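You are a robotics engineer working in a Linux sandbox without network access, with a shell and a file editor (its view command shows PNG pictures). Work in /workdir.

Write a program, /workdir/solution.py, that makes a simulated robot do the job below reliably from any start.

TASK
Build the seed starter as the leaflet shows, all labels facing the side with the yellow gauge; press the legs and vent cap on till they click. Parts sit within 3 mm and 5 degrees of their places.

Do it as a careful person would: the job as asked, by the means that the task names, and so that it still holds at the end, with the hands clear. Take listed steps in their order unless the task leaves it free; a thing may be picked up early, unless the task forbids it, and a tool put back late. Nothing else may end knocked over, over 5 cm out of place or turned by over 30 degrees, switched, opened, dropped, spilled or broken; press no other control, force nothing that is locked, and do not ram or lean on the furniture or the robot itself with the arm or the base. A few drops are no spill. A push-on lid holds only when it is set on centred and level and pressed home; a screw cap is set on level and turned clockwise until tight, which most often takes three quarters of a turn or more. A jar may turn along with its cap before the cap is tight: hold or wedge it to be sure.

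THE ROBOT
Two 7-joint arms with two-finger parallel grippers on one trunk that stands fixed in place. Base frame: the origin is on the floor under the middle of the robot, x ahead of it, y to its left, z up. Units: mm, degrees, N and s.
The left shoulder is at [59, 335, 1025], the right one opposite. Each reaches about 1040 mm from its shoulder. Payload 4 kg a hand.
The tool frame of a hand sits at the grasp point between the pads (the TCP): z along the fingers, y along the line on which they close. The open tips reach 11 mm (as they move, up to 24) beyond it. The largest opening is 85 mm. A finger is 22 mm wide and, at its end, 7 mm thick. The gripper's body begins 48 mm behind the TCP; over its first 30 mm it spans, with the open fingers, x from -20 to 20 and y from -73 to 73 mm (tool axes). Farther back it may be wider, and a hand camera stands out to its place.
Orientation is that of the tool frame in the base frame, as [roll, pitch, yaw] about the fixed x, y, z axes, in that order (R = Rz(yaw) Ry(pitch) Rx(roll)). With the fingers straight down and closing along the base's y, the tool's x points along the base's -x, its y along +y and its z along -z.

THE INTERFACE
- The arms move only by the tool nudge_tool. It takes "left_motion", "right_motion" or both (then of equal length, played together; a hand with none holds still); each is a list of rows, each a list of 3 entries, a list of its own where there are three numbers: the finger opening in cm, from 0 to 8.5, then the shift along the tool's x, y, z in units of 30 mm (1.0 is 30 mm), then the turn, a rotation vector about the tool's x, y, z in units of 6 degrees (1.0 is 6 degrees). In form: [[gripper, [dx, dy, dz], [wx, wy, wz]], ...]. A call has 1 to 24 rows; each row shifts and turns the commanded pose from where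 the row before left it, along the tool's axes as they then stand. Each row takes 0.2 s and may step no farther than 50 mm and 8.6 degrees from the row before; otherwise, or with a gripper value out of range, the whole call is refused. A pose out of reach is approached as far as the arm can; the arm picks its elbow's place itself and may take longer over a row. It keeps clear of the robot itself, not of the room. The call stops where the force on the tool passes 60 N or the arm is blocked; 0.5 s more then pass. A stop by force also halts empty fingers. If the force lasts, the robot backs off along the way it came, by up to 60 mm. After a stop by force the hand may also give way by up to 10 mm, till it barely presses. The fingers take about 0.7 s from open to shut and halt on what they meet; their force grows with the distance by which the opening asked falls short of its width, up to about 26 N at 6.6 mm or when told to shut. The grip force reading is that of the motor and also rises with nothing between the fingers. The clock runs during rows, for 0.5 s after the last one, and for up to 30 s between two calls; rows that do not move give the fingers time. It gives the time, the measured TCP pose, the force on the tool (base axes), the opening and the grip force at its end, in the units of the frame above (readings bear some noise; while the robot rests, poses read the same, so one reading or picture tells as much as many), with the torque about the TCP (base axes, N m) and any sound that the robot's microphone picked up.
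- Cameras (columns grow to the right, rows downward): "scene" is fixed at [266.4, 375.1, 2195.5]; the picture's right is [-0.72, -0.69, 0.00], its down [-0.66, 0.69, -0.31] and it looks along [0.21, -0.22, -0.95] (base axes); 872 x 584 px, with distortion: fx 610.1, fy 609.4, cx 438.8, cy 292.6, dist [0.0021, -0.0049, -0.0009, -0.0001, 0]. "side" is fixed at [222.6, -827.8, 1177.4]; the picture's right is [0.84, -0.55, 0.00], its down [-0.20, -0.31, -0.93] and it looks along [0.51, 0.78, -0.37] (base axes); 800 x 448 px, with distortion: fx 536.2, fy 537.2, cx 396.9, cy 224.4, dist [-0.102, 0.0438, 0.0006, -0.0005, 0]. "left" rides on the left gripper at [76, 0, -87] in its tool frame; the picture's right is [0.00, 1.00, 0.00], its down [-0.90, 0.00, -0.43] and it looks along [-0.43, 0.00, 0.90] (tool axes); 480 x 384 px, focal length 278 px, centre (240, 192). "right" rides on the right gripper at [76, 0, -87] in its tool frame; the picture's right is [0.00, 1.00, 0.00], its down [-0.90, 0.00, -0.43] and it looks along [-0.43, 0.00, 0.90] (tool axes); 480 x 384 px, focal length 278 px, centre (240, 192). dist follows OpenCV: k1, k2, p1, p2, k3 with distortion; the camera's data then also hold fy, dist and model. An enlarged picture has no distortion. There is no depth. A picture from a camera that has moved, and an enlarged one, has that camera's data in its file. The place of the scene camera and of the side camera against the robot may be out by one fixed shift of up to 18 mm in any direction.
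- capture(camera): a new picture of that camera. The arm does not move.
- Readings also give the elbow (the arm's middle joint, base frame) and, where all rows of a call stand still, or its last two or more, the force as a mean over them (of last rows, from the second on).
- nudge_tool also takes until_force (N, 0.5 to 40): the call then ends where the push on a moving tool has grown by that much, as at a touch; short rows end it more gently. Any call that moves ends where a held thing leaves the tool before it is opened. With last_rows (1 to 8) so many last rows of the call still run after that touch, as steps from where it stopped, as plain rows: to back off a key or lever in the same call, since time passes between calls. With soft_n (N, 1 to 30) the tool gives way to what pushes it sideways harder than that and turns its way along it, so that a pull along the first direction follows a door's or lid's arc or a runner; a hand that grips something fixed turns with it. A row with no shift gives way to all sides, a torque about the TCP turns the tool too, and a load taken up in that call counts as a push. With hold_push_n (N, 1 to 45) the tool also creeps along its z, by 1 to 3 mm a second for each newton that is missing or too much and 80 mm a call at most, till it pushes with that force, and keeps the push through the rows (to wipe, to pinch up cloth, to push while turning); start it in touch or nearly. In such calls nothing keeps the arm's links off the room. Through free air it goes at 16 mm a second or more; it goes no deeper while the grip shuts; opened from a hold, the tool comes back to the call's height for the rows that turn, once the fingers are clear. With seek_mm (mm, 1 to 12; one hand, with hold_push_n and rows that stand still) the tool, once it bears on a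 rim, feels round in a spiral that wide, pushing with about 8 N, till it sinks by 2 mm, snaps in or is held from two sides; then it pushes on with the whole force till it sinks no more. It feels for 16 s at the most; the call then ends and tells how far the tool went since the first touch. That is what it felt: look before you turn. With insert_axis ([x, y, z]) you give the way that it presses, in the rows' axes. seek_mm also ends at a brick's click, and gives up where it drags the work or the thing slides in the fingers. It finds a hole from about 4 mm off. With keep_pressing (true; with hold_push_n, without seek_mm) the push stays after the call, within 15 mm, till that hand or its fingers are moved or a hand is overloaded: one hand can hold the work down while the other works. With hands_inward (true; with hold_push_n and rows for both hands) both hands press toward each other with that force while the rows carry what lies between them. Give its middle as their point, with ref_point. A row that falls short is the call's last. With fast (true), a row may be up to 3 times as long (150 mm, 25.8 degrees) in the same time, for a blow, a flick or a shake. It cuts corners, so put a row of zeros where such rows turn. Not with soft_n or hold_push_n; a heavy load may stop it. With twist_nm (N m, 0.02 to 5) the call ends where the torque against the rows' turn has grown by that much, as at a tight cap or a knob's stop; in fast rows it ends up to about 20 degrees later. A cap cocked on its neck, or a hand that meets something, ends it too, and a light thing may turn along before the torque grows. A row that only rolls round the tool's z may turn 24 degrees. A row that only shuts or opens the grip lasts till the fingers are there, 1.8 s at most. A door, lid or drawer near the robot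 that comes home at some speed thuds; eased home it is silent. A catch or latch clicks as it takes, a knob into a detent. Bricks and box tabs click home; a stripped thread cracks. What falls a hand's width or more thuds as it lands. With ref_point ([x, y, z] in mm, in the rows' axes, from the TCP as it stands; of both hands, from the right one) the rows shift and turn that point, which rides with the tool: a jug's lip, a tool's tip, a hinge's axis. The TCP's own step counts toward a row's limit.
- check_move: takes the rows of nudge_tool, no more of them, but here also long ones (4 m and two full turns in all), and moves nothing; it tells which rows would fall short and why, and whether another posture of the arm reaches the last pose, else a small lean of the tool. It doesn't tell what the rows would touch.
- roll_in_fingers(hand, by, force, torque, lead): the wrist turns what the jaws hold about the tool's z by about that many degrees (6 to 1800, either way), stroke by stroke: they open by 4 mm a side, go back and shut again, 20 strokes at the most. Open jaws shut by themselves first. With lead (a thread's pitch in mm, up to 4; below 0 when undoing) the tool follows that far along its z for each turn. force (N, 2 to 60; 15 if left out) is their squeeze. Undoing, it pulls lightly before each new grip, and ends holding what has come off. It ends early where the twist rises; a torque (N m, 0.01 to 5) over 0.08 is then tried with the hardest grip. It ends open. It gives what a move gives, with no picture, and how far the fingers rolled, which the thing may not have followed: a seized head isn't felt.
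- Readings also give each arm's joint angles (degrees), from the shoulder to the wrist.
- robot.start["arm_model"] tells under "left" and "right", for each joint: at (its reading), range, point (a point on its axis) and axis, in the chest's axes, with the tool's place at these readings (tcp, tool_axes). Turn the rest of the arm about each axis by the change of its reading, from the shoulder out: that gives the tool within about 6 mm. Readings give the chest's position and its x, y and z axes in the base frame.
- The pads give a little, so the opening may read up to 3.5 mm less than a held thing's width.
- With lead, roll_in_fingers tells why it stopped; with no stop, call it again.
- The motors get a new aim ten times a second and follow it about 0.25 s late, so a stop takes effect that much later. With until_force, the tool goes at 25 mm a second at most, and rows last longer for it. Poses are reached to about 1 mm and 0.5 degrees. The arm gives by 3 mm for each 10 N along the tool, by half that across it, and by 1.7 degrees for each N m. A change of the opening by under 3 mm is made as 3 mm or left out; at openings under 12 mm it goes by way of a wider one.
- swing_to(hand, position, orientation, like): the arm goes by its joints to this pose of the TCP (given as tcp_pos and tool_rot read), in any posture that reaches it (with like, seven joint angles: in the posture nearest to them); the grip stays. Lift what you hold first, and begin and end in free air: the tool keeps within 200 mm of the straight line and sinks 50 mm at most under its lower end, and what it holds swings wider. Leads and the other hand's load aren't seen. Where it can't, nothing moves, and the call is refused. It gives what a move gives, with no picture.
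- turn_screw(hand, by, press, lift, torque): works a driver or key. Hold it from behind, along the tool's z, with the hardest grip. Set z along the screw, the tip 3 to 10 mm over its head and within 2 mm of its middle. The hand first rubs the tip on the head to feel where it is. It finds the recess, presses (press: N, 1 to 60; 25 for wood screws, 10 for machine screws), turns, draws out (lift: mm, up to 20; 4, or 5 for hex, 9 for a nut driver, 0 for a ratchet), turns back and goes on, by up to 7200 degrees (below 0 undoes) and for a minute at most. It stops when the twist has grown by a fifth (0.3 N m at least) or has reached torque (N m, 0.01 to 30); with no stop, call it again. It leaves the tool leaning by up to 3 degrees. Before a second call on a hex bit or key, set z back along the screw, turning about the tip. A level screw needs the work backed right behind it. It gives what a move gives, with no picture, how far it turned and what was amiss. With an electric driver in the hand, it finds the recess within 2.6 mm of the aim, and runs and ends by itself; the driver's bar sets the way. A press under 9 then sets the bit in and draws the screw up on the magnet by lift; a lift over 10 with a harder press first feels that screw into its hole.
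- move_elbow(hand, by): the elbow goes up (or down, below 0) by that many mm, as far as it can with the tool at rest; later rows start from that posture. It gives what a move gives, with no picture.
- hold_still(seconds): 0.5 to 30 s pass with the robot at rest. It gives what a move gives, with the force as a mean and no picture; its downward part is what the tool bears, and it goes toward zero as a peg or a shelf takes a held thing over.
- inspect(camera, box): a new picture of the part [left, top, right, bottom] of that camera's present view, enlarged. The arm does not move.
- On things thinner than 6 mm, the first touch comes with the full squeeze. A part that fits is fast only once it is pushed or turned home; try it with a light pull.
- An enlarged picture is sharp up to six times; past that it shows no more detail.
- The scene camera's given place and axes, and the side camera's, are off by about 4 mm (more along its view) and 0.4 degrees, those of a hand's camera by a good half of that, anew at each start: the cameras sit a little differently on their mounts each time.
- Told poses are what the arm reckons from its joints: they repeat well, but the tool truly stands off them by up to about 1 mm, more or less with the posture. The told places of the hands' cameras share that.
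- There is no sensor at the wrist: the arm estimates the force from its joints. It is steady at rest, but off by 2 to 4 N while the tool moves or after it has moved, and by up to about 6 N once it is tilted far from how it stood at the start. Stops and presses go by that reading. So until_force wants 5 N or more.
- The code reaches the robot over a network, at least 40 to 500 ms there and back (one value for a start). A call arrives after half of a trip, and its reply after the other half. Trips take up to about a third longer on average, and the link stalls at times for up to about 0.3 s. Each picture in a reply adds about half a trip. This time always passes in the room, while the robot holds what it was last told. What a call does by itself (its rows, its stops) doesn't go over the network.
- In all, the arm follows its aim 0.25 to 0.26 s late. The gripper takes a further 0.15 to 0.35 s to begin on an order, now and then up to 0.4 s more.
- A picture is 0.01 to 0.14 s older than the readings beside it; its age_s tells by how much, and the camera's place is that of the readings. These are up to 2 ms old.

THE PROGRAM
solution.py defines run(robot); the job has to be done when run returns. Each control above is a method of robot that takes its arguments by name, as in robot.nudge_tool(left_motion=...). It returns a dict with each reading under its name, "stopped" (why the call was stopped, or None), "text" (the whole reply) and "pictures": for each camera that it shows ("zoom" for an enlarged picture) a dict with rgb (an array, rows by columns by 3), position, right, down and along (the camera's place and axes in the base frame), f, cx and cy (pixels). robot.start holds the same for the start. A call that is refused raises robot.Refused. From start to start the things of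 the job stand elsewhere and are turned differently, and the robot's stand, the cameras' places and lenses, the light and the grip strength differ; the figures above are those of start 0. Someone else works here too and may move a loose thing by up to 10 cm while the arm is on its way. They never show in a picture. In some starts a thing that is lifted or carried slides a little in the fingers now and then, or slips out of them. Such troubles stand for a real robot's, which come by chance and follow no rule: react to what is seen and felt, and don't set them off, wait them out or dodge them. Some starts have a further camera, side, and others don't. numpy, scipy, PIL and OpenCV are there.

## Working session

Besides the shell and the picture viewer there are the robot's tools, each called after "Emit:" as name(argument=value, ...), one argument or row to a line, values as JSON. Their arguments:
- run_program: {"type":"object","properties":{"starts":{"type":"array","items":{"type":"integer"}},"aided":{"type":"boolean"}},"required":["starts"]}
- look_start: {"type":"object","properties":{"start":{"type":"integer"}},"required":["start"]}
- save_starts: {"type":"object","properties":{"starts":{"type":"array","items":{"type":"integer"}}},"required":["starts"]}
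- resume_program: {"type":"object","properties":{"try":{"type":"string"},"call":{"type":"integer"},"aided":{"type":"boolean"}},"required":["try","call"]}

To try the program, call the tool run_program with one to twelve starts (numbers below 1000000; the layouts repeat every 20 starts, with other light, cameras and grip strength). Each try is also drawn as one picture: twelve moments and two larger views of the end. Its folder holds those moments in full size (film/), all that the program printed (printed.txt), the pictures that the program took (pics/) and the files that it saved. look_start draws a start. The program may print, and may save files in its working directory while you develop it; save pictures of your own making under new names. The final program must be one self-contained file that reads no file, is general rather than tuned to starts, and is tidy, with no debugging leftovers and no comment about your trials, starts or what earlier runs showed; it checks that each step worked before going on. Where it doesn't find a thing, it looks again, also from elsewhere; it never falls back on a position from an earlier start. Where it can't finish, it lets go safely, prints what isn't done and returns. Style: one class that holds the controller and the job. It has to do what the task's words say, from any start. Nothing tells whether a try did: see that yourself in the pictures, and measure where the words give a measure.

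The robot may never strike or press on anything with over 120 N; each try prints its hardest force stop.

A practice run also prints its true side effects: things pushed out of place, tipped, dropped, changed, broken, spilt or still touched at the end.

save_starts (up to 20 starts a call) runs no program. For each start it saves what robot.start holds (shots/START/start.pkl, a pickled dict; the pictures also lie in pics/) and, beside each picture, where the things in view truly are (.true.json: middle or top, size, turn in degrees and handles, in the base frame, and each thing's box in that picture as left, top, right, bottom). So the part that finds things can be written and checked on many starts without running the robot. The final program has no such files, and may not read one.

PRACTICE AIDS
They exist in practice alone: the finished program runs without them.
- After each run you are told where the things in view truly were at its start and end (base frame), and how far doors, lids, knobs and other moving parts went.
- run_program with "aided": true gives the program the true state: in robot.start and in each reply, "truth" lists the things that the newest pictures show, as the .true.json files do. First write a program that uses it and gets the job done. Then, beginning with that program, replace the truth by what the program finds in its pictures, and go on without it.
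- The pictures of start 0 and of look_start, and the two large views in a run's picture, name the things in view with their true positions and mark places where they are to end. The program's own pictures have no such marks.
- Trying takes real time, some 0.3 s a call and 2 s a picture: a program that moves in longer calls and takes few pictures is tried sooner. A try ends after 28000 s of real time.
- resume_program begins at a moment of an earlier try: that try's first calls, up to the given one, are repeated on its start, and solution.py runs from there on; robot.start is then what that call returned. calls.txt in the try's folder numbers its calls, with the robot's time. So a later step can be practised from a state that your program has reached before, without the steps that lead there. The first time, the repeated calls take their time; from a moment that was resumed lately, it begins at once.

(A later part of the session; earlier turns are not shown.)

View /workdir/pics/m0.png

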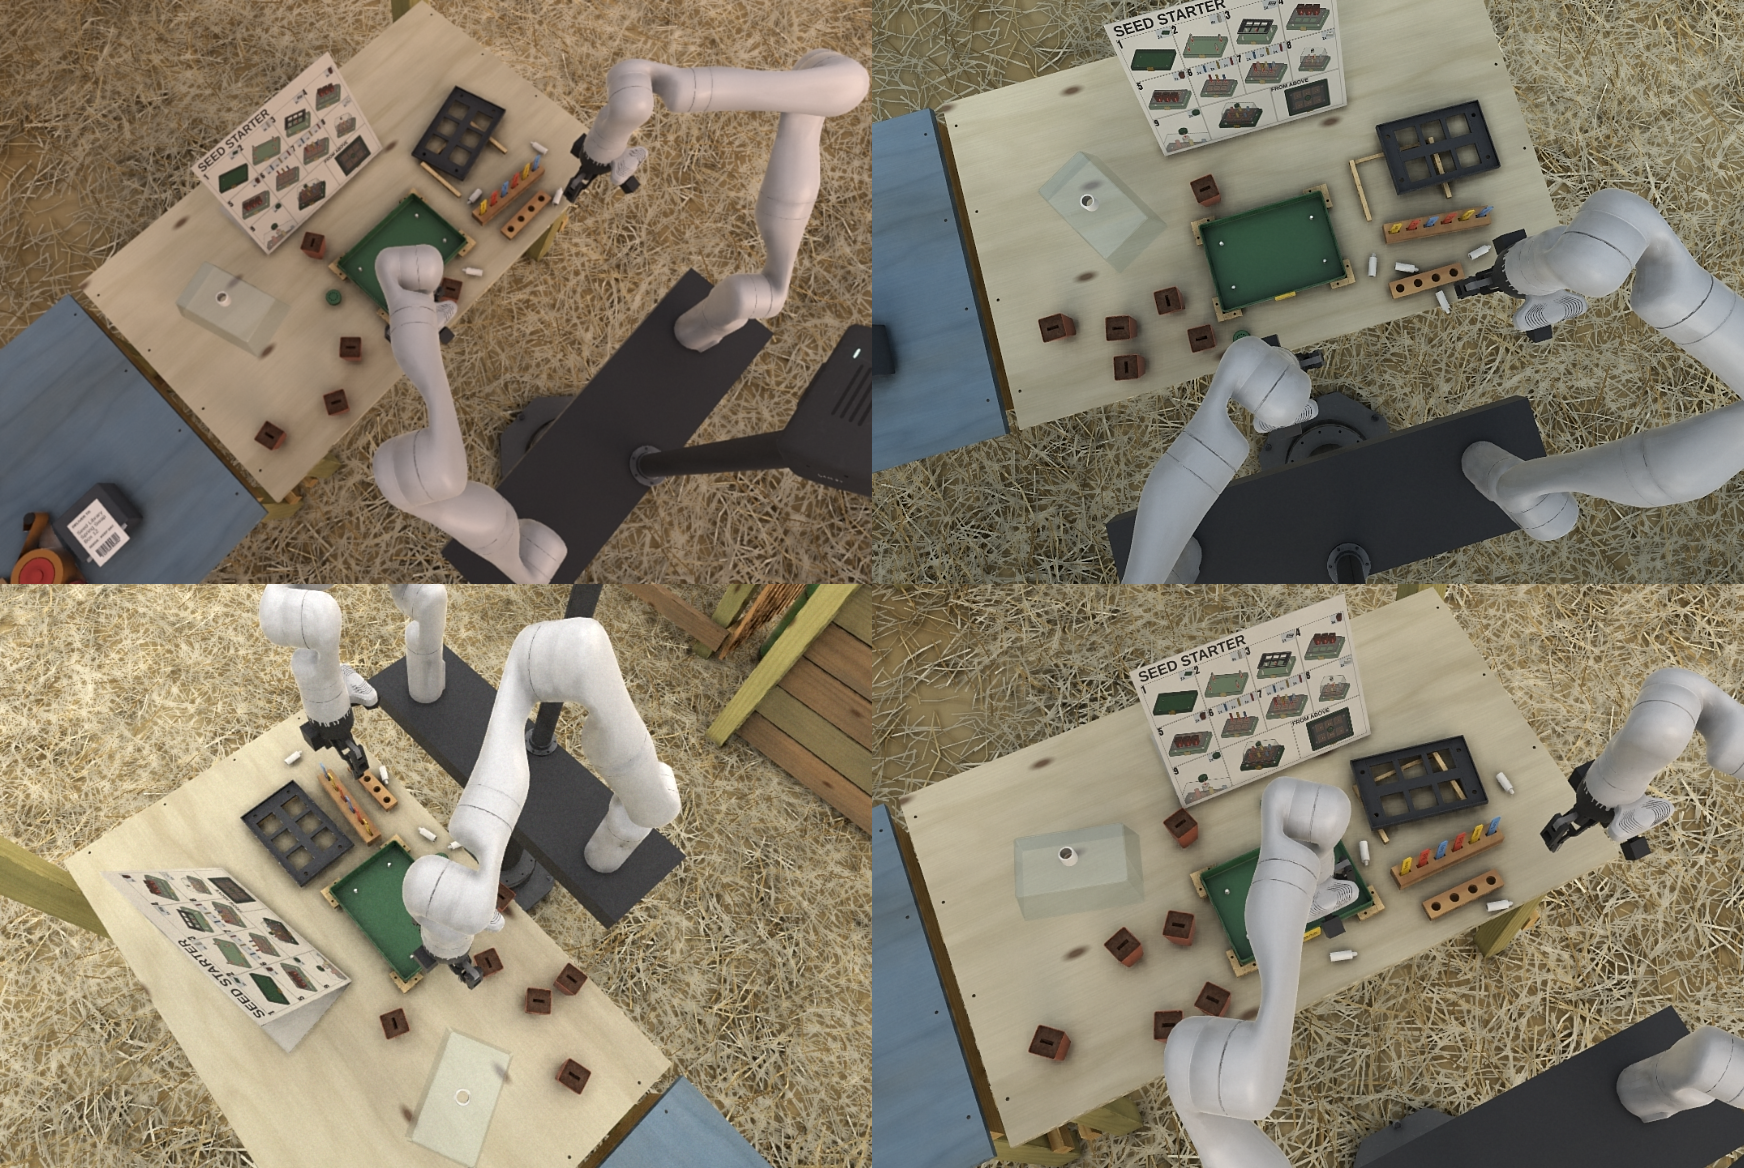

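View /workdir/pics/m4.png

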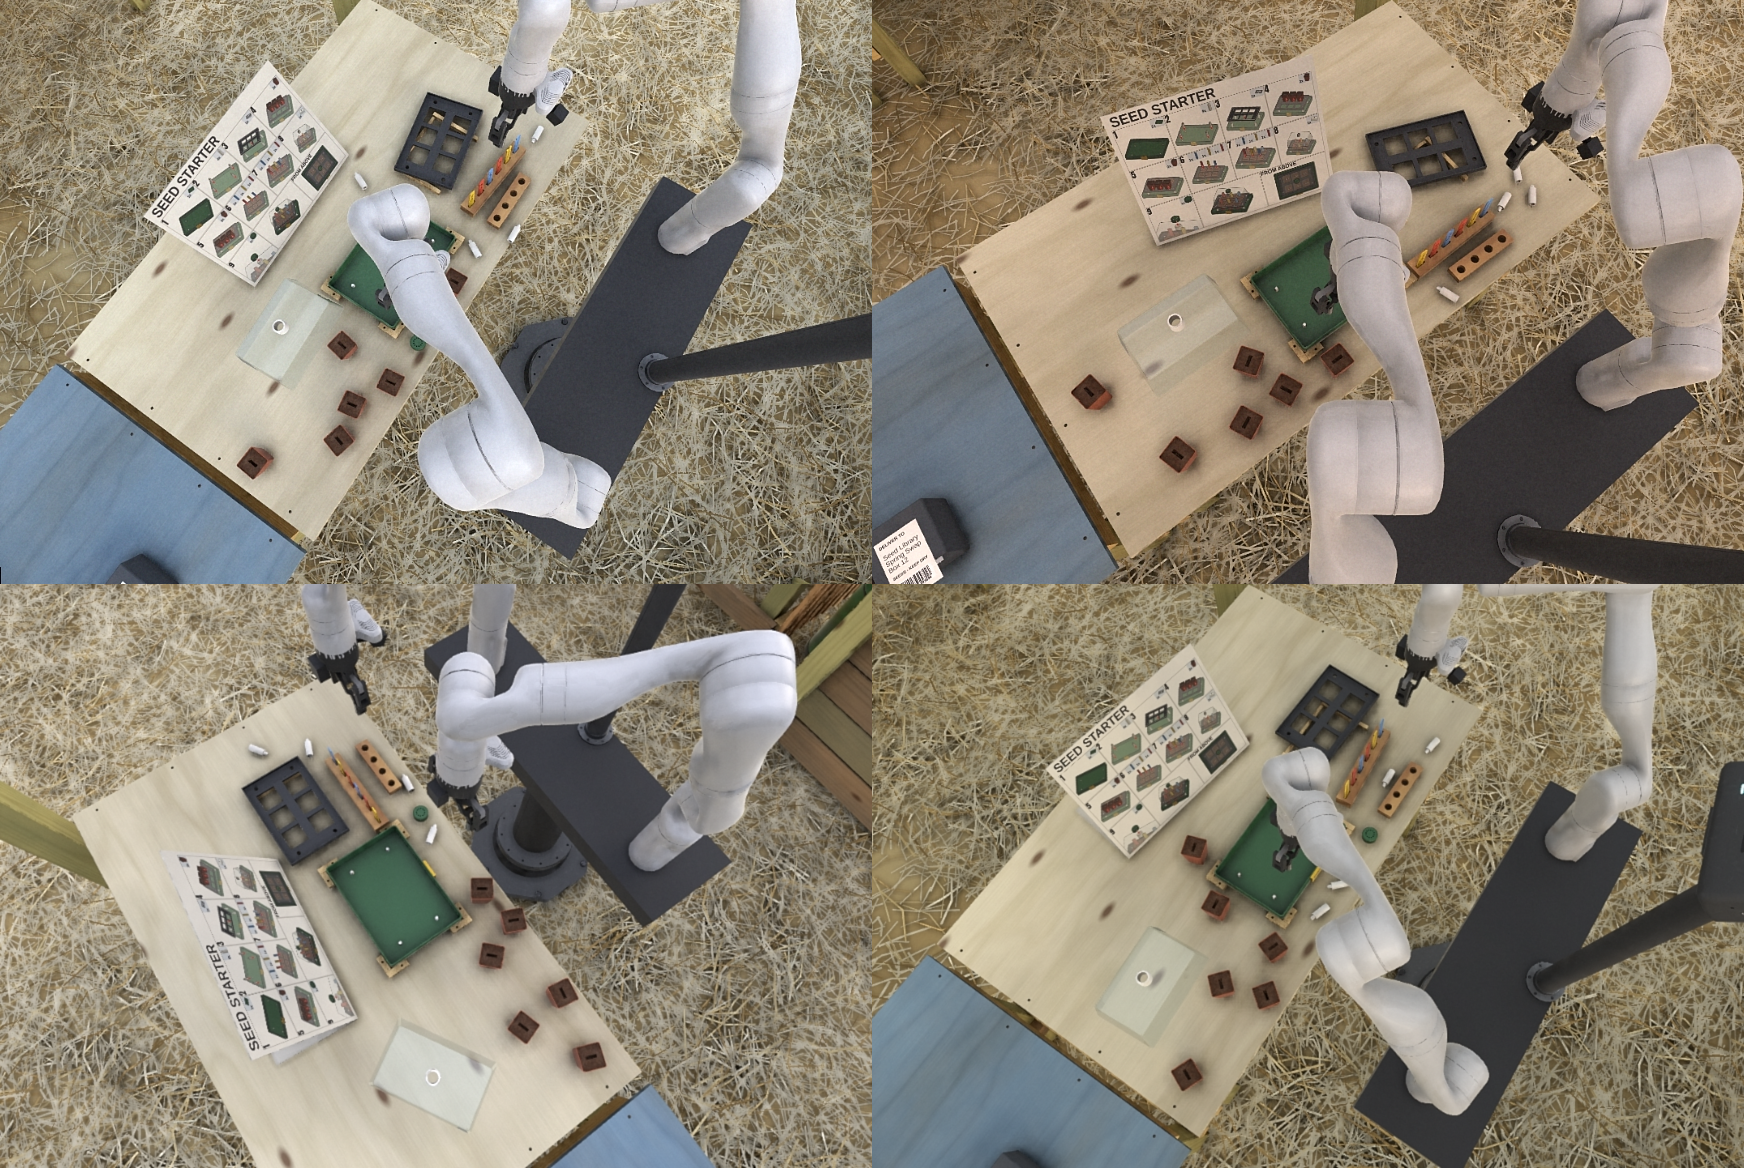

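```bash
cd /workdir; python3 - <<'E'
import json,glob,pickle
for i in range(20):
    s=pickle.load(open(f'shots/{i}/start.pkl','rb'))
    T=[]
    for f in glob.glob(f'shots/{i}/pics/*.true.json'):
        for t in json.load(open(f))['things']:
            k=(t['name'],tuple(t.get('centre',t.get('top',[]))),t.get('yaw'),t.get('tilt'))
            if k not in T: T.append(k)
    print(i,s['left_tcp_pos'],s['right_tcp_pos'],s['chest position'],list(s['pictures']))
    d={}
    for n,c,y,tl in T: d.setdefault(n,[]).append(f"{int(c[0])},{int(c[1])},{int(c[2])}/{int(y)}"+(f"t{tl}" if n in('pot deck',) else ''))
    print('   ',' | '.join(f"{n.replace(' pot label','').split()[-1]}: "+' '.join(v) for n,v in d.items()))
E
```

```text
0 [518.3, 163.2, 985.2] [457.0, -294.1, 1033.2] [-0.0, 0.1, 1024.9] ['scene', 'right', 'left', 'side']
    deck: 852,-336,758/-76t3 | pot: 555,393,770/-118 624,282,770/-137 557,174,770/71 609,546,770/13 882,163,770/-60 553,16,770/-151 | red: 635,-314,786/-94 641,-238,786/-94 | yellow: 644,-200,786/-94 632,-352,786/-94 | blue: 638,-276,786/-94 630,-390,786/-94 | dome: 911,409,794/16 | leg: 694,-224,748/94 557,-69,748/34
1 [376.0, 6.9, 1002.1] [414.7, -352.0, 1085.3] [0.1, 0.2, 1024.9] ['scene', 'right', 'left', 'side']
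    deck: 735,-441,760/91t7 | pot: 475,158,770/88 582,444,770/90 569,203,770/-1 462,319,770/-11 543,315,770/-102 775,68,770/97 | red: 571,-405,786/-96 579,-329,786/-96 | yellow: 583,-292,786/-96 567,-443,786/-96 | blue: 575,-367,786/-96 563,-481,786/-96 | dome: 801,295,794/-151 | leg: 490,-462,748/-79 528,-230,748/-22
2 [545.7, 309.3, 998.4] [448.6, -100.1, 1033.2] [-0.0, 0.1, 1024.9] ['scene', 'right', 'left', 'side']
    deck: 581,-190,760/-88t0 | pot: 337,255,770/-81 682,314,770/70 433,470,770/-47 482,615,770/106 351,483,770/-80 457,345,770/72 | red: 444,-186,786/-94 450,-110,786/-94 | yellow: 453,-72,786/-94 442,-223,786/-94 | blue: 447,-148,786/-94 439,-261,786/-94 | dome: 669,500,794/-153 | leg: 321,-183,748/65 308,81,748/-107
3 [537.1, 82.8, 1012.7] [438.2, -321.7, 1079.5] [0.2, 0.1, 1024.7] ['scene', 'right', 'left', 'side']
    deck: 759,-267,760/79t0 | pot: 576,563,770/-131 520,278,770/39 861,199,770/106 673,280,770/-126 682,384,770/-70 512,365,770/67 | red: 596,-261,786/-90 596,-185,786/-90 | yellow: 596,-147,786/-90 596,-299,786/-90 | blue: 596,-223,786/-90 596,-337,786/-90 | dome: 871,411,794/-106 | leg: 681,-428,748/-177 504,28,748/-108
4 [511.9, 182.7, 993.9] [509.0, -189.7, 1033.6] [-0.0, 0.0, 1024.8] ['scene', 'right', 'left', 'side']
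    deck: 703,-221,760/103t0 | pot: 448,363,770/-171 588,356,770/-9 457,89,770/2 471,527,770/-15 492,450,770/-170 599,667,770/-3 | red: 527,-227,786/-95 533,-151,786/-95 | yellow: 536,-113,786/-95 524,-265,786/-95 | blue: 530,-189,786/-95 521,-302,786/-95 | dome: 717,397,794/-86 | leg: 815,-18,748/-25 498,-381,748/95
5 [459.3, 18.1, 979.0] [468.6, -405.1, 1010.7] [-0.1, 0.1, 1024.7] ['scene', 'right', 'left', 'side']
    deck: 682,-401,759/-112t3 | pot: 443,415,770/-162 420,186,770/24 408,72,770/90 642,489,770/11 415,282,770/-64 509,211,770/-55 | red: 477,-317,786/-88 474,-241,786/-88 | yellow: 473,-203,786/-88 479,-355,786/-88 | blue: 476,-279,786/-88 480,-393,786/-88 | dome: 645,282,794/-90 | leg: 453,-527,748/-44 389,-213,748/19
6 [453.0, 76.3, 1040.4] [480.7, -253.6, 1024.1] [-0.1, 0.0, 1024.9] ['scene', 'right', 'left', 'side']
    deck: 692,-242,760/-90t0 | pot: 482,594,770/158 449,463,770/79 437,282,770/-25 523,316,770/-46 558,470,770/107 451,184,770/145 | red: 546,-217,786/-90 546,-141,786/-90 | yellow: 546,-103,786/-90 546,-255,786/-90 | blue: 546,-179,786/-90 547,-293,786/-90 | dome: 762,440,794/-59 | leg: 684,-442,748/122 427,-152,748/-98
7 [531.4, 111.2, 981.5] [528.5, -337.9, 993.3] [0.0, 0.2, 1024.9] ['scene', 'right', 'left', 'side']
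    deck: 727,-307,759/-92t3 | pot: 444,375,770/144 492,279,770/-110 655,270,770/-82 539,408,770/139 487,599,770/-23 778,186,770/109 | red: 575,-251,786/-84 567,-176,786/-84 | yellow: 563,-138,786/-84 579,-289,786/-84 | blue: 571,-214,786/-84 582,-327,786/-84 | dome: 673,491,794/-86 | leg: 457,145,748/72 457,65,748/46
8 [450.2, 93.9, 1065.7] [455.2, -359.9, 1059.1] [-0.1, 0.0, 1024.8] ['scene', 'right', 'left', 'side']
    deck: 721,-329,759/104t9 | pot: 430,541,770/-156 644,277,770/-155 471,280,770/167 733,294,770/-32 452,409,770/-12 737,162,770/72 | red: 496,-261,786/-90 496,-185,786/-90 | yellow: 496,-147,786/-90 496,-299,786/-90 | blue: 496,-223,786/-90 496,-337,786/-90 | dome: 614,497,794/-106 | leg: 408,123,748/164 538,-278,748/56
9 [519.5, 160.4, 985.5] [541.6, -316.1, 1001.6] [-0.1, 0.0, 1024.7] ['scene', 'right', 'left', 'side']
    deck: 630,-303,760/-99t0 | pot: 537,517,770/-154 356,191,770/49 477,227,770/79 419,419,770/130 375,542,770/-34 453,309,770/100 | red: 445,-316,786/-97 455,-241,786/-97 | yellow: 459,-203,786/-97 440,-354,786/-97 | blue: 450,-279,786/-97 435,-392,786/-97 | dome: 773,373,794/40 | leg: 344,-4,748/135 696,-112,748/-57
10 [450.6, 93.3, 1033.4] [474.1, -429.0, 1034.1] [0.2, -0.1, 1024.8] ['scene', 'right', 'left', 'side']
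    deck: 751,-347,756/-25t5 | pot: 410,427,770/-72 547,345,770/-137 396,81,770/173 526,496,770/57 421,225,770/25 512,217,770/-93 | red: 497,-357,786/-88 494,-282,786/-88 | yellow: 492,-244,786/-88 498,-395,786/-88 | blue: 495,-320,786/-88 500,-433,786/-88 | dome: 731,382,794/-171 | leg: 403,9,748/-75 475,-163,748/-145
11 [444.8, 117.0, 1056.9] [483.7, -247.2, 1000.2] [0.1, 0.1, 1024.7] ['scene', 'right', 'left', 'side']
    deck: 748,-326,760/44t4 | pot: 480,583,770/-84 543,378,770/174 492,488,770/-131 628,552,770/-99 475,267,770/83 546,283,770/-85 | red: 546,-261,786/-90 546,-185,786/-90 | yellow: 546,-147,786/-90 546,-299,786/-90 | blue: 546,-223,786/-90 546,-337,786/-90 | dome: 712,367,794/-80 | leg: 451,-339,748/110 494,-338,748/-92
12 [430.9, 160.6, 1062.0] [496.7, -221.8, 1045.1] [-0.1, 0.0, 1024.7] ['scene', 'right', 'left', 'side']
    deck: 862,-175,760/-86t0 | pot: 556,519,770/129 555,432,770/-82 562,300,770/-28 642,532,770/-110 644,443,770/-55 658,352,770/-84 | red: 642,-169,786/-98 652,-94,786/-98 | yellow: 657,-56,786/-98 636,-207,786/-98 | blue: 647,-132,786/-98 631,-245,786/-98 | dome: 784,476,794/-91 | leg: 733,-388,748/-19 542,-61,748/-40
13 [512.6, 180.2, 1032.4] [469.9, -273.0, 1015.2] [-0.1, 0.1, 1024.8] ['scene', 'right', 'left', 'side']
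    deck: 872,-328,760/-41t4 | pot: 633,467,770/4 547,368,770/-91 646,281,770/19 772,292,770/-167 561,558,770/42 563,149,770/-63 | red: 644,-274,786/-89 642,-198,786/-89 | yellow: 642,-160,786/-89 645,-312,786/-89 | blue: 643,-236,786/-89 646,-350,786/-89 | dome: 837,462,794/91 | leg: 544,-90,748/118 544,59,748/-159
14 [376.3, -0.0, 1004.6] [501.5, -548.2, 1005.9] [0.0, 0.1, 1024.9] ['scene', 'right', 'left', 'side']
    deck: 773,-480,760/-77t3 | pot: 580,378,770/83 497,33,770/42 520,132,770/-179 598,126,770/-162 559,218,770/-110 833,66,770/-125 | red: 603,-438,786/-93 608,-362,786/-93 | yellow: 610,-324,786/-93 601,-476,786/-93 | blue: 605,-400,786/-93 599,-513,786/-93 | dome: 779,275,794/-53 | leg: 813,-63,748/-160 500,-236,748/4
15 [437.6, 141.2, 1086.2] [453.2, -301.6, 1043.6] [-0.0, 0.0, 1024.7] ['scene', 'right', 'left', 'side']
    deck: 817,-300,759/48t3 | pot: 706,454,770/-96 557,134,770/-91 563,385,770/-94 675,549,770/-38 686,343,770/141 635,261,770/-19 | red: 646,-261,786/-90 646,-185,786/-90 | yellow: 646,-147,786/-90 646,-299,786/-90 | blue: 646,-223,786/-90 646,-337,786/-90 | dome: 862,374,794/-83 | leg: 547,23,748/61 899,-73,748/-43
16 [524.9, 140.4, 993.5] [494.0, -323.6, 1018.5] [-0.0, 0.0, 1025.0] ['scene', 'right', 'left', 'side']
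    deck: 826,-340,760/-81t6 | pot: 657,402,770/17 575,345,770/169 565,257,770/136 642,507,770/-13 552,442,770/-30 661,280,770/106 | red: 650,-231,786/-96 658,-155,786/-96 | yellow: 662,-118,786/-96 646,-269,786/-96 | blue: 654,-193,786/-96 642,-306,786/-96 | dome: 803,419,794/-90 | leg: 554,-65,748/15 546,-1,748/89
17 [374.2, 36.2, 1031.0] [488.2, -482.1, 1012.3] [0.1, -0.0, 1024.9] ['scene', 'right', 'left', 'side']
    deck: 616,-300,760/-78t0 | pot: 525,521,770/95 419,299,770/-150 351,107,770/101 577,239,770/-80 409,215,770/-149 715,62,770/92 | red: 458,-321,786/-84 449,-246,786/-84 | yellow: 445,-208,786/-84 462,-359,786/-84 | blue: 454,-284,786/-84 466,-397,786/-84 | dome: 698,428,794/-173 | leg: 366,-427,748/-131 665,-61,748/60
18 [531.8, 110.8, 986.9] [535.9, -324.8, 979.7] [-0.0, -0.1, 1024.7] ['scene', 'right', 'left', 'side']
    deck: 664,-333,760/-102t0 | pot: 403,539,770/-72 404,406,770/-92 740,151,770/-32 490,487,770/104 506,310,770/178 714,67,770/86 | red: 507,-314,786/-87 503,-238,786/-87 | yellow: 501,-200,786/-87 509,-352,786/-87 | blue: 505,-276,786/-87 511,-390,786/-87 | dome: 768,357,794/-87 | leg: 442,-249,748/5 373,-277,748/76
19 [444.3, 118.5, 1063.5] [523.3, -346.9, 1003.4] [-0.2, -0.0, 1024.7] ['scene', 'right', 'left', 'side']
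    deck: 816,-246,760/-97t0 | pot: 624,444,770/-126 544,569,770/-120 557,-25,770/-157 669,321,770/-53 550,254,770/77 717,587,770/13 | red: 672,-239,786/-93 676,-163,786/-93 | yellow: 677,-125,786/-93 671,-277,786/-93 | blue: 674,-201,786/-93 669,-315,786/-93 | dome: 812,371,794/88 | leg: 742,-447,748/169 554,-97,748/-139
```

```bash
mkdir -p /workdir/dev; cd /workdir; cat > dev/base.py <<'E'
import numpy as np, cv2, pickle, math
from scipy.spatial.transform import Rotation as Rot

def Rz(d): return Rot.from_euler('z',d,degrees=True).as_matrix()
def Ry(d): return Rot.from_euler('y',d,degrees=True).as_matrix()
def Rx(d): return Rot.from_euler('x',d,degrees=True).as_matrix()
DOWN=np.diag([-1.,1.,-1.])
class B:
    def __init__(s,robot):
        s.r=robot; s.last=robot.start; s.grip={'left':8.5,'right':8.5}; s.n=0
    def pose(s,h):
        return np.array(s.last[h+'_tcp_pos'],float),Rot.from_euler('xyz',s.last[h+'_tool_rot'],degrees=True).as_matrix()
    def call(s,name,**k):
        r=getattr(s.r,name)(**k)
        if 'left_tcp_pos' in r: s.last=r
        return r
    def rows(s,h,p,R,step=45,ang=8,g=None,start=None):
        p0,R0=start or s.pose(h)
        p=np.array(p,float)
        rv=Rot.from_matrix(R0.T@R).as_rotvec()
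        n=max(1,int(np.ceil(max(np.linalg.norm(p-p0)/step,np.degrees(np.linalg.norm(rv))/ang))))
        out=[];Rc=R0
        for i in range(n):
            d=Rc.T@(p-p0)/n
            out.append([s.grip[h] if g is None else g,list(d/30),list(np.degrees(rv)/n/6)])
            Rc=Rc@Rot.from_rotvec(rv/n).as_matrix()
        return out
    def move(s,h,p,R,step=45,ang=8,**k):
        rows=s.rows(h,p,R,step,ang)
        while rows:
            r=s.call('nudge_tool',**{h+'_motion':rows[:24]},**k); rows=rows[24:]
            if r['stopped']: print('stopped',r['stopped']); break
        return r
    def setgrip(s,h,g,n=1):
        s.grip[h]=g
        return s.call('nudge_tool',**{h+'_motion':[[g,[0,0,0],[0,0,0]]]*n})
    def save(s,pic,name):
        cv2.imwrite(name+'.png',pic['rgb'][:,:,::-1])
        pickle.dump(pic,open(name+'.pkl','wb'))
    def cap(s,c,name=None):
        r=s.r.capture(camera=c); p=r['pictures'][c]
        if name: s.save(p,name)
        return p
    def zoom(s,c,box,name=None):
        r=s.r.inspect(camera=c,box=[int(b) for b in box]); p=r['pictures']['zoom']
        if name: s.save(p,name)
        return p
def proj(pic,P):
    d=np.asarray(P,float)-pic['position']
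    z=d@pic['along']
    return np.stack([pic['cx']+pic['f']*(d@pic['right'])/z,pic['cy']+pic.get('fy',pic['f'])*(d@pic['down'])/z],-1)
E
cat dev/base.py > solution.py; cat >> solution.py <<'E'
def run(robot):
    b=B(robot)
    print(robot.start['text'])
    r=robot.inspect(camera='scene',box=[185,45,390,260]); print(r['text']); print({k:(v.shape if k=='rgb' else v) for k,v in r['pictures']['zoom'].items()})
    r=b.move('right',[600,-330,950],DOWN); print(r['text'],list(r['pictures']),list(r))
    b.cap('right','r1')
    b.zoom('right',[0,0,480,384],'r1z')
    r=b.move('left',[700,60,1000],Ry(-25)@DOWN); print(r['text'])
    b.cap('left','l1')
    b.zoom('left',[0,0,480,384],'l1z')
    r=b.move('left',[780,60,1000],Ry(-60)@DOWN); print(r['text'])
    b.cap('left','l2')
    b.zoom('left',[0,0,480,384],'l2z')
E
```

```text
(no output)
```

Emit:
run_program(
  starts=[0],
  aided=true,
)

```text
start 0: the program ran to its end; ended at 12 s after 10 calls; force stops 0; side effects: none; picture: runs/002_start0/film.png
truly, at the start (base frame, mm): pot deck middle [852.0, -336.0, 758.0], turned -76.0 degrees; sown pot middle [555.0, 393.0, 770.0], turned -118.0 degrees; sown pot middle [624.0, 282.0, 770.0], turned -137.0 degrees; sown pot middle [557.0, 174.0, 770.0], turned 71.0 degrees; sown pot middle [609.0, 546.0, 770.0], turned 13.0 degrees; sown pot middle [882.0, 163.0, 770.0], turned -60.0 degrees; sown pot middle [553.0, 16.0, 770.0], turned -151.0 degrees; red pot label middle [635.0, -314.0, 786.0], turned -94.0 degrees; yellow pot label middle [644.0, -200.0, 786.0], turned -94.0 degrees; blue pot label middle [638.0, -276.0, 786.0], turned -94.0 degrees; red pot label middle [641.0, -238.0, 786.0], turned -94.0 degrees; yellow pot label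 middle [632.0, -352.0, 786.0], turned -94.0 degrees; blue pot label middle [630.0, -390.0, 786.0], turned -94.0 degrees; humidity dome middle [911.0, 409.0, 794.0], turned 16.0 degrees; deck leg middle [694.0, -224.0, 748.0], turned 94.0 degrees; deck leg middle [557.0, -69.0, 748.0], turned 34.0 degrees
truly, at the end (base frame, mm): pot deck middle [852.0, -336.0, 758.0], turned -76.0 degrees; sown pot middle [555.0, 393.0, 770.0], turned -118.0 degrees; sown pot middle [624.0, 282.0, 770.0], turned -137.0 degrees; sown pot middle [557.0, 174.0, 770.0], turned 71.0 degrees; sown pot middle [609.0, 546.0, 770.0], turned 13.0 degrees; sown pot middle [882.0, 163.0, 770.0], turned -60.0 degrees; sown pot middle [553.0, 16.0, 770.0], turned -151.0 degrees; red pot label middle [635.0, -314.0, 786.0], turned -94.0 degrees; yellow pot label middle [644.0, -200.0, 786.0], turned -94.0 degrees; blue pot label middle [638.0, -276.0, 786.0], turned -94.0 degrees; red pot label middle [641.0, -238.0, 786.0], turned -94.0 degrees; yellow pot label middle [632.0, -352.0, 786.0], turned -94.0 degrees; blue pot label middle [630.0, -390.0, 786.0], turned -94.0 degrees; humidity dome middle [911.0, 409.0, 794.0], turned 16.0 degrees; deck leg middle [694.0, -224.0, 748.0], turned 94.0 degrees; deck leg middle [557.0, -69.0, 748.0], turned 34.0 degrees
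es: [-7.3, 34.6, -46.8, 81.3, 25.4, 75.0, 139.1]
left_elbow: [292.9, 367.0, 1374.0]
right_tcp_pos: [599.9, -330.1, 950.5]
right_tool_rot: [180.0, 0.0, 179.8]
right_ft_force: [0.8, -1.1, -0.8]
right_wrist_torque: [0.22, 0.23, -0.01]
right_grip_width: 85.3
right_grip_force: 0.0
right_joint angles: [-31.0, 53.9, -71.5, 72.9, 50.2, 85.9, 145.4]
right_elbow: [343.0, -511.0, 1278.1]
right joints allow a turn about the tool's z of: [360.0, -40.0]
chest position: [-0.0, 0.1, 1024.9]
chest axes: [[1.0, 0.0, 0.0], [0.0, 1.0, 0.0], [0.0, 0.0, 1.0]] [] ['stopped', 'text', 'time_s', 'left_tcp_pos', 'left_tool_rot', 'left_ft_force', 'left_wrist_torque', 'left_grip_width', 'left_grip_force', 'left_joint angles', 'left_elbow', 'right_tcp_pos', 'right_tool_rot', 'right_ft_force', 'right_wrist_torque', 'right_grip_width', 'right_grip_force', 'right_joint angles', 'right_elbow', "right joints allow a turn about the tool's z of", 'chest position', 'chest axes', 'truth', 'pictures']
time_s: 6.3
left_tcp_pos: [700.1, 60.0, 999.8]
left_tool_rot: [179.9, 24.7, -179.9]
left_ft_force: [-1.5, 0.0, -1.3]
left_wrist_torque: [-0.13, -0.36, -0.04]
left_grip_width: 85.3
left_grip_force: 0.1
left_joint angles: [11.5, 44.8, -36.7, 61.1, 43.9, 64.2, 130.7]
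left_elbow: [348.9, 278.0, 1326.0]
right_tcp_pos: [599.9, -330.0, 950.4]
right_tool_rot: [180.0, 0.0, 179.8]
right_ft_force: [1.0, -0.9, -0.7]
right_wrist_torque: [0.13, 0.26, 0.02]
right_grip_width: 85.3
right_grip_force: 0.0
right_joint angles: [-30.9, 53.9, -71.5, 72.9, 50.2, 85.9, 145.4]
right_elbow: [343.0, -511.0, 1278.1]
left joints allow a turn about the tool's z of: [50.0, -350.0]
chest position: [0.1, 0.1, 1024.9]
chest axes: [[1.0, 0.0, -0.0001], [0.0, 1.0, 0.0], [0.0001, 0.0, 1.0]]
time_s: 10.0
left_tcp_pos: [779.4, 59.7, 1000.8]
left_tool_rot: [-179.9, 60.4, 180.0]
left_ft_force: [-3.7, -1.8, -1.2]
left_wrist_torque: [0.15, -0.66, 0.34]
left_grip_width: 85.3
left_grip_force: 0.1
left_joint angles: [27.9, 41.0, -4.8, 86.2, 98.6, 29.1, 66.2]
left_elbow: [306.0, 206.0, 1342.9]
right_tcp_pos: [599.8, -330.0, 950.5]
right_tool_rot: [180.0, 0.0, 179.8]
right_ft_force: [0.4, -1.7, -0.3]
right_wrist_torque: [0.26, 0.19, -0.02]
right_grip_width: 85.3
right_grip_force: 0.1
right_joint angles: [-30.9, 53.9, -71.5, 72.9, 50.1, 85.9, 145.4]
right_elbow: [343.0, -511.0, 1278.1]
left joints allow a turn about the tool's z of: [110.0, -250.0]
chest position: [-0.0, 0.1, 1024.9]
chest axes: [[1.0, 0.0, 0.0], [0.0, 1.0, 0.0], [0.0, 0.0, 1.0]]
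```

```bash
cd /workdir; ls -R runs/002_start0 | head -60; head -c 1500 runs/002_start0/printed.txt | tail -c 900; cat runs/002_start0/calls.txt; python3 -c "
import cv2,glob
for f in sorted(glob.glob('runs/002_start0/pics/*.png')): print(f,cv2.imread(f).shape)"; cat runs/002_start0/pics/*zoom.json
```

```text
runs/002_start0:
calls.txt
film
film.png
l1.pkl
l1.png
l1z.pkl
l1z.png
l2.pkl
l2.png
l2z.pkl
l2z.png
pics
printed.txt
r1.pkl
r1.png
r1z.pkl
r1z.png
solution.py

runs/002_start0/film:
00_0s.png
01_0s.png
02_0s.png
03_6s.png
04_6s.png
05_6s.png
06_6s.png
07_6s.png
08_6s.png
09_12s.png
10_12s.png
11_12s.png

runs/002_start0/pics:
000_left.json
000_left.png
000_right.json
000_right.png
000_scene.json
000_scene.png
000_side.json
000_side.png
001_zoom.json
001_zoom.png
003_right.json
003_right.png
004_zoom.json
004_zoom.png
007_left.json
007_left.png
008_zoom.json
008_zoom.png
010_left.json
010_left.png
011_zoom.json
011_zoom.png
 [-0.0, 0.1, 1024.9]
chest axes: [[1.0, -0.0002, 0.0], [0.0002, 1.0, 0.0], [0.0, 0.0, 1.0]]
2.71 times; it has an f, cx and cy of its own
{'position': array([ 266.4,  375.1, 2195.5]), 'right': array([-0.7228, -0.691 ,  0.    ]), 'down': array([-0.657 ,  0.6873, -0.3097]), 'along': array([ 0.214 , -0.2239, -0.9508]), 'f': 1655.6, 'cx': 846.3, 'cy': 671.6, 'age_s': 0.079, 'rgb': (583, 872, 3)}
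time_s: 3.0
left_tcp_pos: [518.3, 163.2, 985.2]
left_tool_rot: [-180.0, 0.0, -180.0]
left_ft_force: [-1.2, 0.7, -0.8]
left_wrist_torque: [-0.16, -0.2, -0.09]
left_grip_width: 85.3
left_grip_force: 0.1
left_joint angles: [-7.3, 34.6, -46.8, 81.3, 25.4, 75.0, 139.1]
left_elbow: [292.9, 367.0, 1374.0]
right_tcp_pos: [599.9, -330.1, 950.5]
right_tool_rot: [180.0, 0.0, 179.8]
right_ft_force: [0.8, -1.1, -0.8]
right_wrist_torque: [0.22, 0.23, -0.01]
right_grip_width: 85.3
right_grip_force: 0.0
right_joint 1 0.3 s inspect
2 3.0 s nudge_tool
3 3.5 s capture
4 4.1 s inspect
5 6.3 s nudge_tool
6 6.7 s capture
7 7.4 s inspect
8 10.0 s nudge_tool
9 10.4 s capture
10 11.1 s inspect
runs/002_start0/pics/000_left.png (384, 480, 3)
runs/002_start0/pics/000_right.png (384, 480, 3)
runs/002_start0/pics/000_scene.png (584, 872, 3)
runs/002_start0/pics/000_side.png (448, 800, 3)
runs/002_start0/pics/001_zoom.png (583, 872, 3)
runs/002_start0/pics/003_right.png (384, 480, 3)
runs/002_start0/pics/004_zoom.png (384, 480, 3)
runs/002_start0/pics/007_left.png (384, 480, 3)
runs/002_start0/pics/008_zoom.png (384, 480, 3)
runs/002_start0/pics/010_left.png (384, 480, 3)
runs/002_start0/pics/011_zoom.png (384, 480, 3)
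{"position": [266.4, 375.1, 2195.5], "right": [-0.7228, -0.691, 0.0], "down": [-0.657, 0.6873, -0.3097], "along": [0.214, -0.2239, -0.9508], "f": 1655.6, "cx": 846.3, "cy": 671.6, "age_s": 0.079}{"position": [524.0, -330.4, 1037.3], "right": [0.0041, 1.0, 0.0007], "down": [0.9027, -0.0041, 0.4304], "along": [0.4304, -0.0012, -0.9027], "f": 277.6, "cx": 240.0, "cy": 192.0, "age_s": 0.042}{"position": [593.2, 60.1, 1047.5], "right": [-0.0009, 1.0, 0.0011], "down": [0.6346, -0.0003, 0.7728], "along": [0.7728, 0.0015, -0.6346], "f": 277.6, "cx": 240.0, "cy": 192.0, "age_s": 0.027}{"position": [665.6, 60.4, 978.5], "right": [0.0023, 1.0, -0.0002], "down": [0.0721, 0.0, 0.9974], "along": [0.9974, -0.0023, -0.0721], "f": 277.6, "cx": 240.0, "cy": 192.0, "age_s": 0.032}
```

View /workdir/runs/002_start0/pics/001_zoom.png

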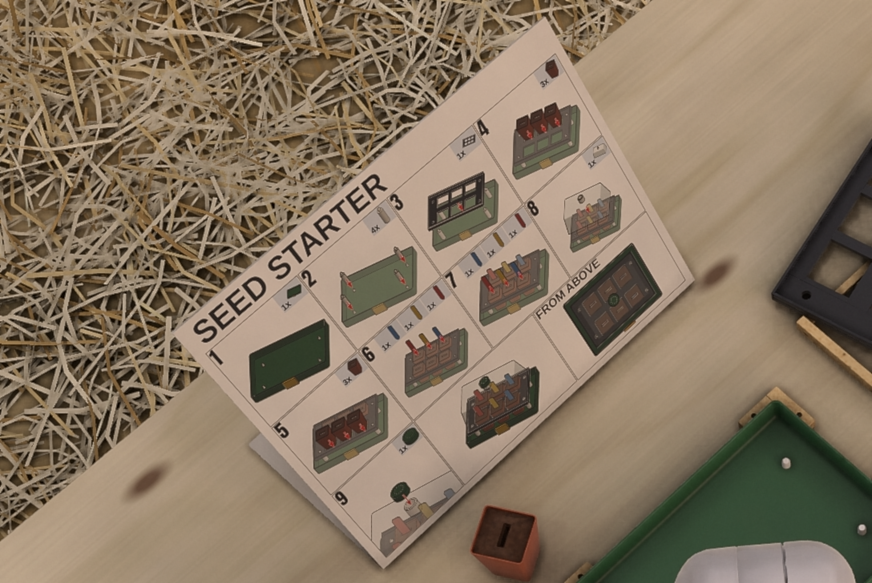

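```bash
cd /workdir; cat > dev/mont.py <<'E'
import sys,cv2,numpy as np
# mont.py out cols scale files...
out,cols,sc=sys.argv[1],int(sys.argv[2]),float(sys.argv[3])
ims=[]
for f in sys.argv[4:]:
    im=cv2.imread(f); im=cv2.resize(im,None,fx=sc,fy=sc,interpolation=cv2.INTER_AREA if sc<1 else cv2.INTER_CUBIC)
    cv2.putText(im,f.split('/')[-1][:-4],(3,14),cv2.FONT_HERSHEY_SIMPLEX,0.45,(0,255,255),1); ims.append(im)
H=max(i.shape[0] for i in ims); W=max(i.shape[1] for i in ims)
R=(len(ims)+cols-1)//cols
o=np.zeros((R*H,cols*W,3),np.uint8)
for j,im in enumerate(ims): o[(j//cols)*H:(j//cols)*H+im.shape[0],(j%cols)*W:(j%cols)*W+im.shape[1]]=im
cv2.imwrite(out,o)
E
python3 dev/mont.py pics/a.png 3 1 runs/002_start0/{r1,l1,l2}.png
```

```text
(no output)
```

View /workdir/pics/a.png

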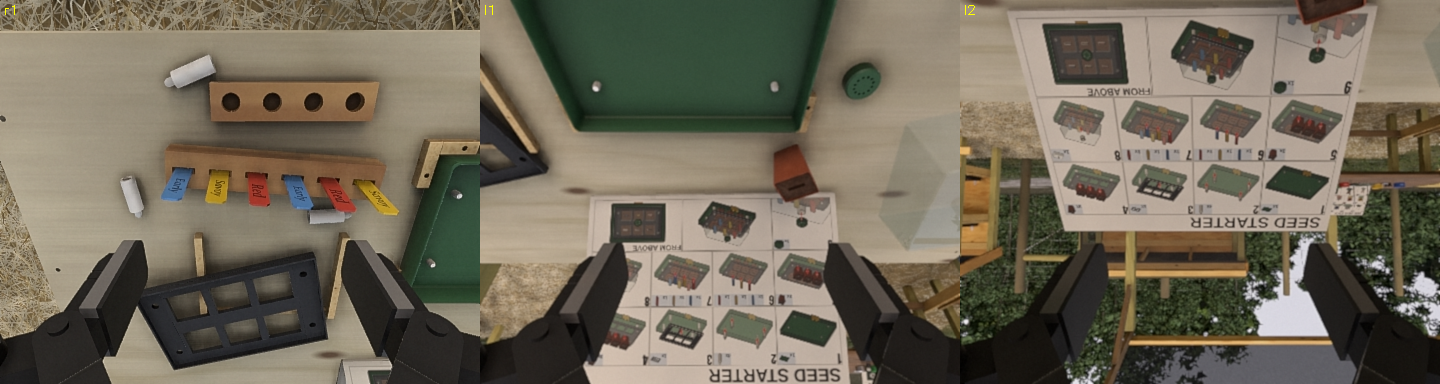

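```bash
cd /workdir; cat dev/base.py > solution.py; cat >> solution.py <<'E'
def run(robot):
    b=B(robot)
    r=b.move('left',[700,60,1000],Ry(-25)@DOWN)
    r=b.move('left',[780,30,1000],Ry(-42)@DOWN)
    b.cap('left','l2')
    pic=b.cap('left')
    r=b.move('left',[780,60,1000],Ry(-60)@DOWN)
    for i,box in enumerate([[50,10,200,110],[185,10,325,110],[300,0,430,105],[70,90,170,170],[155,90,250,170],[225,90,320,170],[305,90,405,170],[85,150,180,220],[160,150,250,220],[230,150,320,220],[295,150,385,220]]):
        b.zoom('left',box,f'z{i:02d}')
    r=b.move('right',[600,-330,950],DOWN)
    for i,box in enumerate([[150,40,240,110],[95,160,175,230],[200,70,300,135],[155,130,280,220],[280,140,410,235],[130,240,250,375],[230,240,350,360],[390,130,480,290]]):
        b.zoom('right',box,f'y{i:02d}')
    r=b.move('left',[700,60,1000],Ry(-25)@DOWN)
    for i,box in enumerate([[350,50,420,110],[270,60,340,130],[280,135,350,210]]):
        b.zoom('left',box,f'x{i:02d}')
    for i,box in enumerate([[380,340,470,410],[500,345,570,405],[310,135,420,205],[300,190,460,300],[380,240,510,390],[470,240,670,360]]):
        b.zoom('side',box,f'w{i:02d}')
E
```

```text
(no output)
```

Emit:
run_program(
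  starts=[0],
)

```text
start 0: the program ran to its end; ended at 31 s after 35 calls; force stops 0; side effects: none; picture: runs/003_start0/film.png
truly, at the start (base frame, mm): pot deck middle [852.0, -336.0, 758.0], turned -76.0 degrees; sown pot middle [555.0, 393.0, 770.0], turned -118.0 degrees; sown pot middle [624.0, 282.0, 770.0], turned -137.0 degrees; sown pot middle [557.0, 174.0, 770.0], turned 71.0 degrees; sown pot middle [609.0, 546.0, 770.0], turned 13.0 degrees; sown pot middle [882.0, 163.0, 770.0], turned -60.0 degrees; sown pot middle [553.0, 16.0, 770.0], turned -151.0 degrees; red pot label middle [635.0, -314.0, 786.0], turned -94.0 degrees; yellow pot label middle [644.0, -200.0, 786.0], turned -94.0 degrees; blue pot label middle [638.0, -276.0, 786.0], turned -94.0 degrees; red pot label middle [641.0, -238.0, 786.0], turned -94.0 degrees; yellow pot label middle [632.0, -352.0, 786.0], turned -94.0 degrees; blue pot label middle [630.0, -390.0, 786.0], turned -94.0 degrees; humidity dome middle [911.0, 409.0, 794.0], turned 16.0 degrees; deck leg middle [694.0, -224.0, 748.0], turned 94.0 degrees; deck leg middle [557.0, -69.0, 748.0], turned 34.0 degrees
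truly, at the end (base frame, mm): pot deck middle [852.0, -336.0, 758.0], turned -76.0 degrees; sown pot middle [555.0, 393.0, 770.0], turned -118.0 degrees; sown pot middle [624.0, 282.0, 770.0], turned -137.0 degrees; sown pot middle [557.0, 174.0, 770.0], turned 71.0 degrees; sown pot middle [609.0, 546.0, 770.0], turned 13.0 degrees; sown pot middle [882.0, 163.0, 770.0], turned -60.0 degrees; sown pot middle [553.0, 16.0, 770.0], turned -151.0 degrees; red pot label middle [635.0, -314.0, 786.0], turned -94.0 degrees; yellow pot label middle [644.0, -200.0, 786.0], turned -94.0 degrees; blue pot label middle [638.0, -276.0, 786.0], turned -94.0 degrees; red pot label middle [641.0, -238.0, 786.0], turned -94.0 degrees; yellow pot label middle [632.0, -352.0, 786.0], turned -94.0 degrees; blue pot label middle [630.0, -390.0, 786.0], turned -94.0 degrees; humidity dome middle [911.0, 409.0, 794.0], turned 16.0 degrees; deck leg middle [694.0, -224.0, 748.0], turned 94.0 degrees; deck leg middle [557.0, -69.0, 748.0], turned 34.0 degrees
```

```bash
cd /workdir/runs/003_start0; python3 -c "
import cv2
for i in range(11):
    im=cv2.imread(f'z{i:02d}.png'); cv2.imwrite(f'u{i:02d}.png',im[::-1,::-1])"; python3 ../../dev/mont.py ../../pics/a.png 4 1 u10.png u09.png u08.png u07.png u06.png u05.png u04.png u03.png u02.png u01.png u00.png; python3 ../../dev/mont.py ../../pics/b.png 4 1 y*.png x*.png;  python3 ../../dev/mont.py ../../pics/c.png 3 0.75 w*.png
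```

```text
(no output)
```

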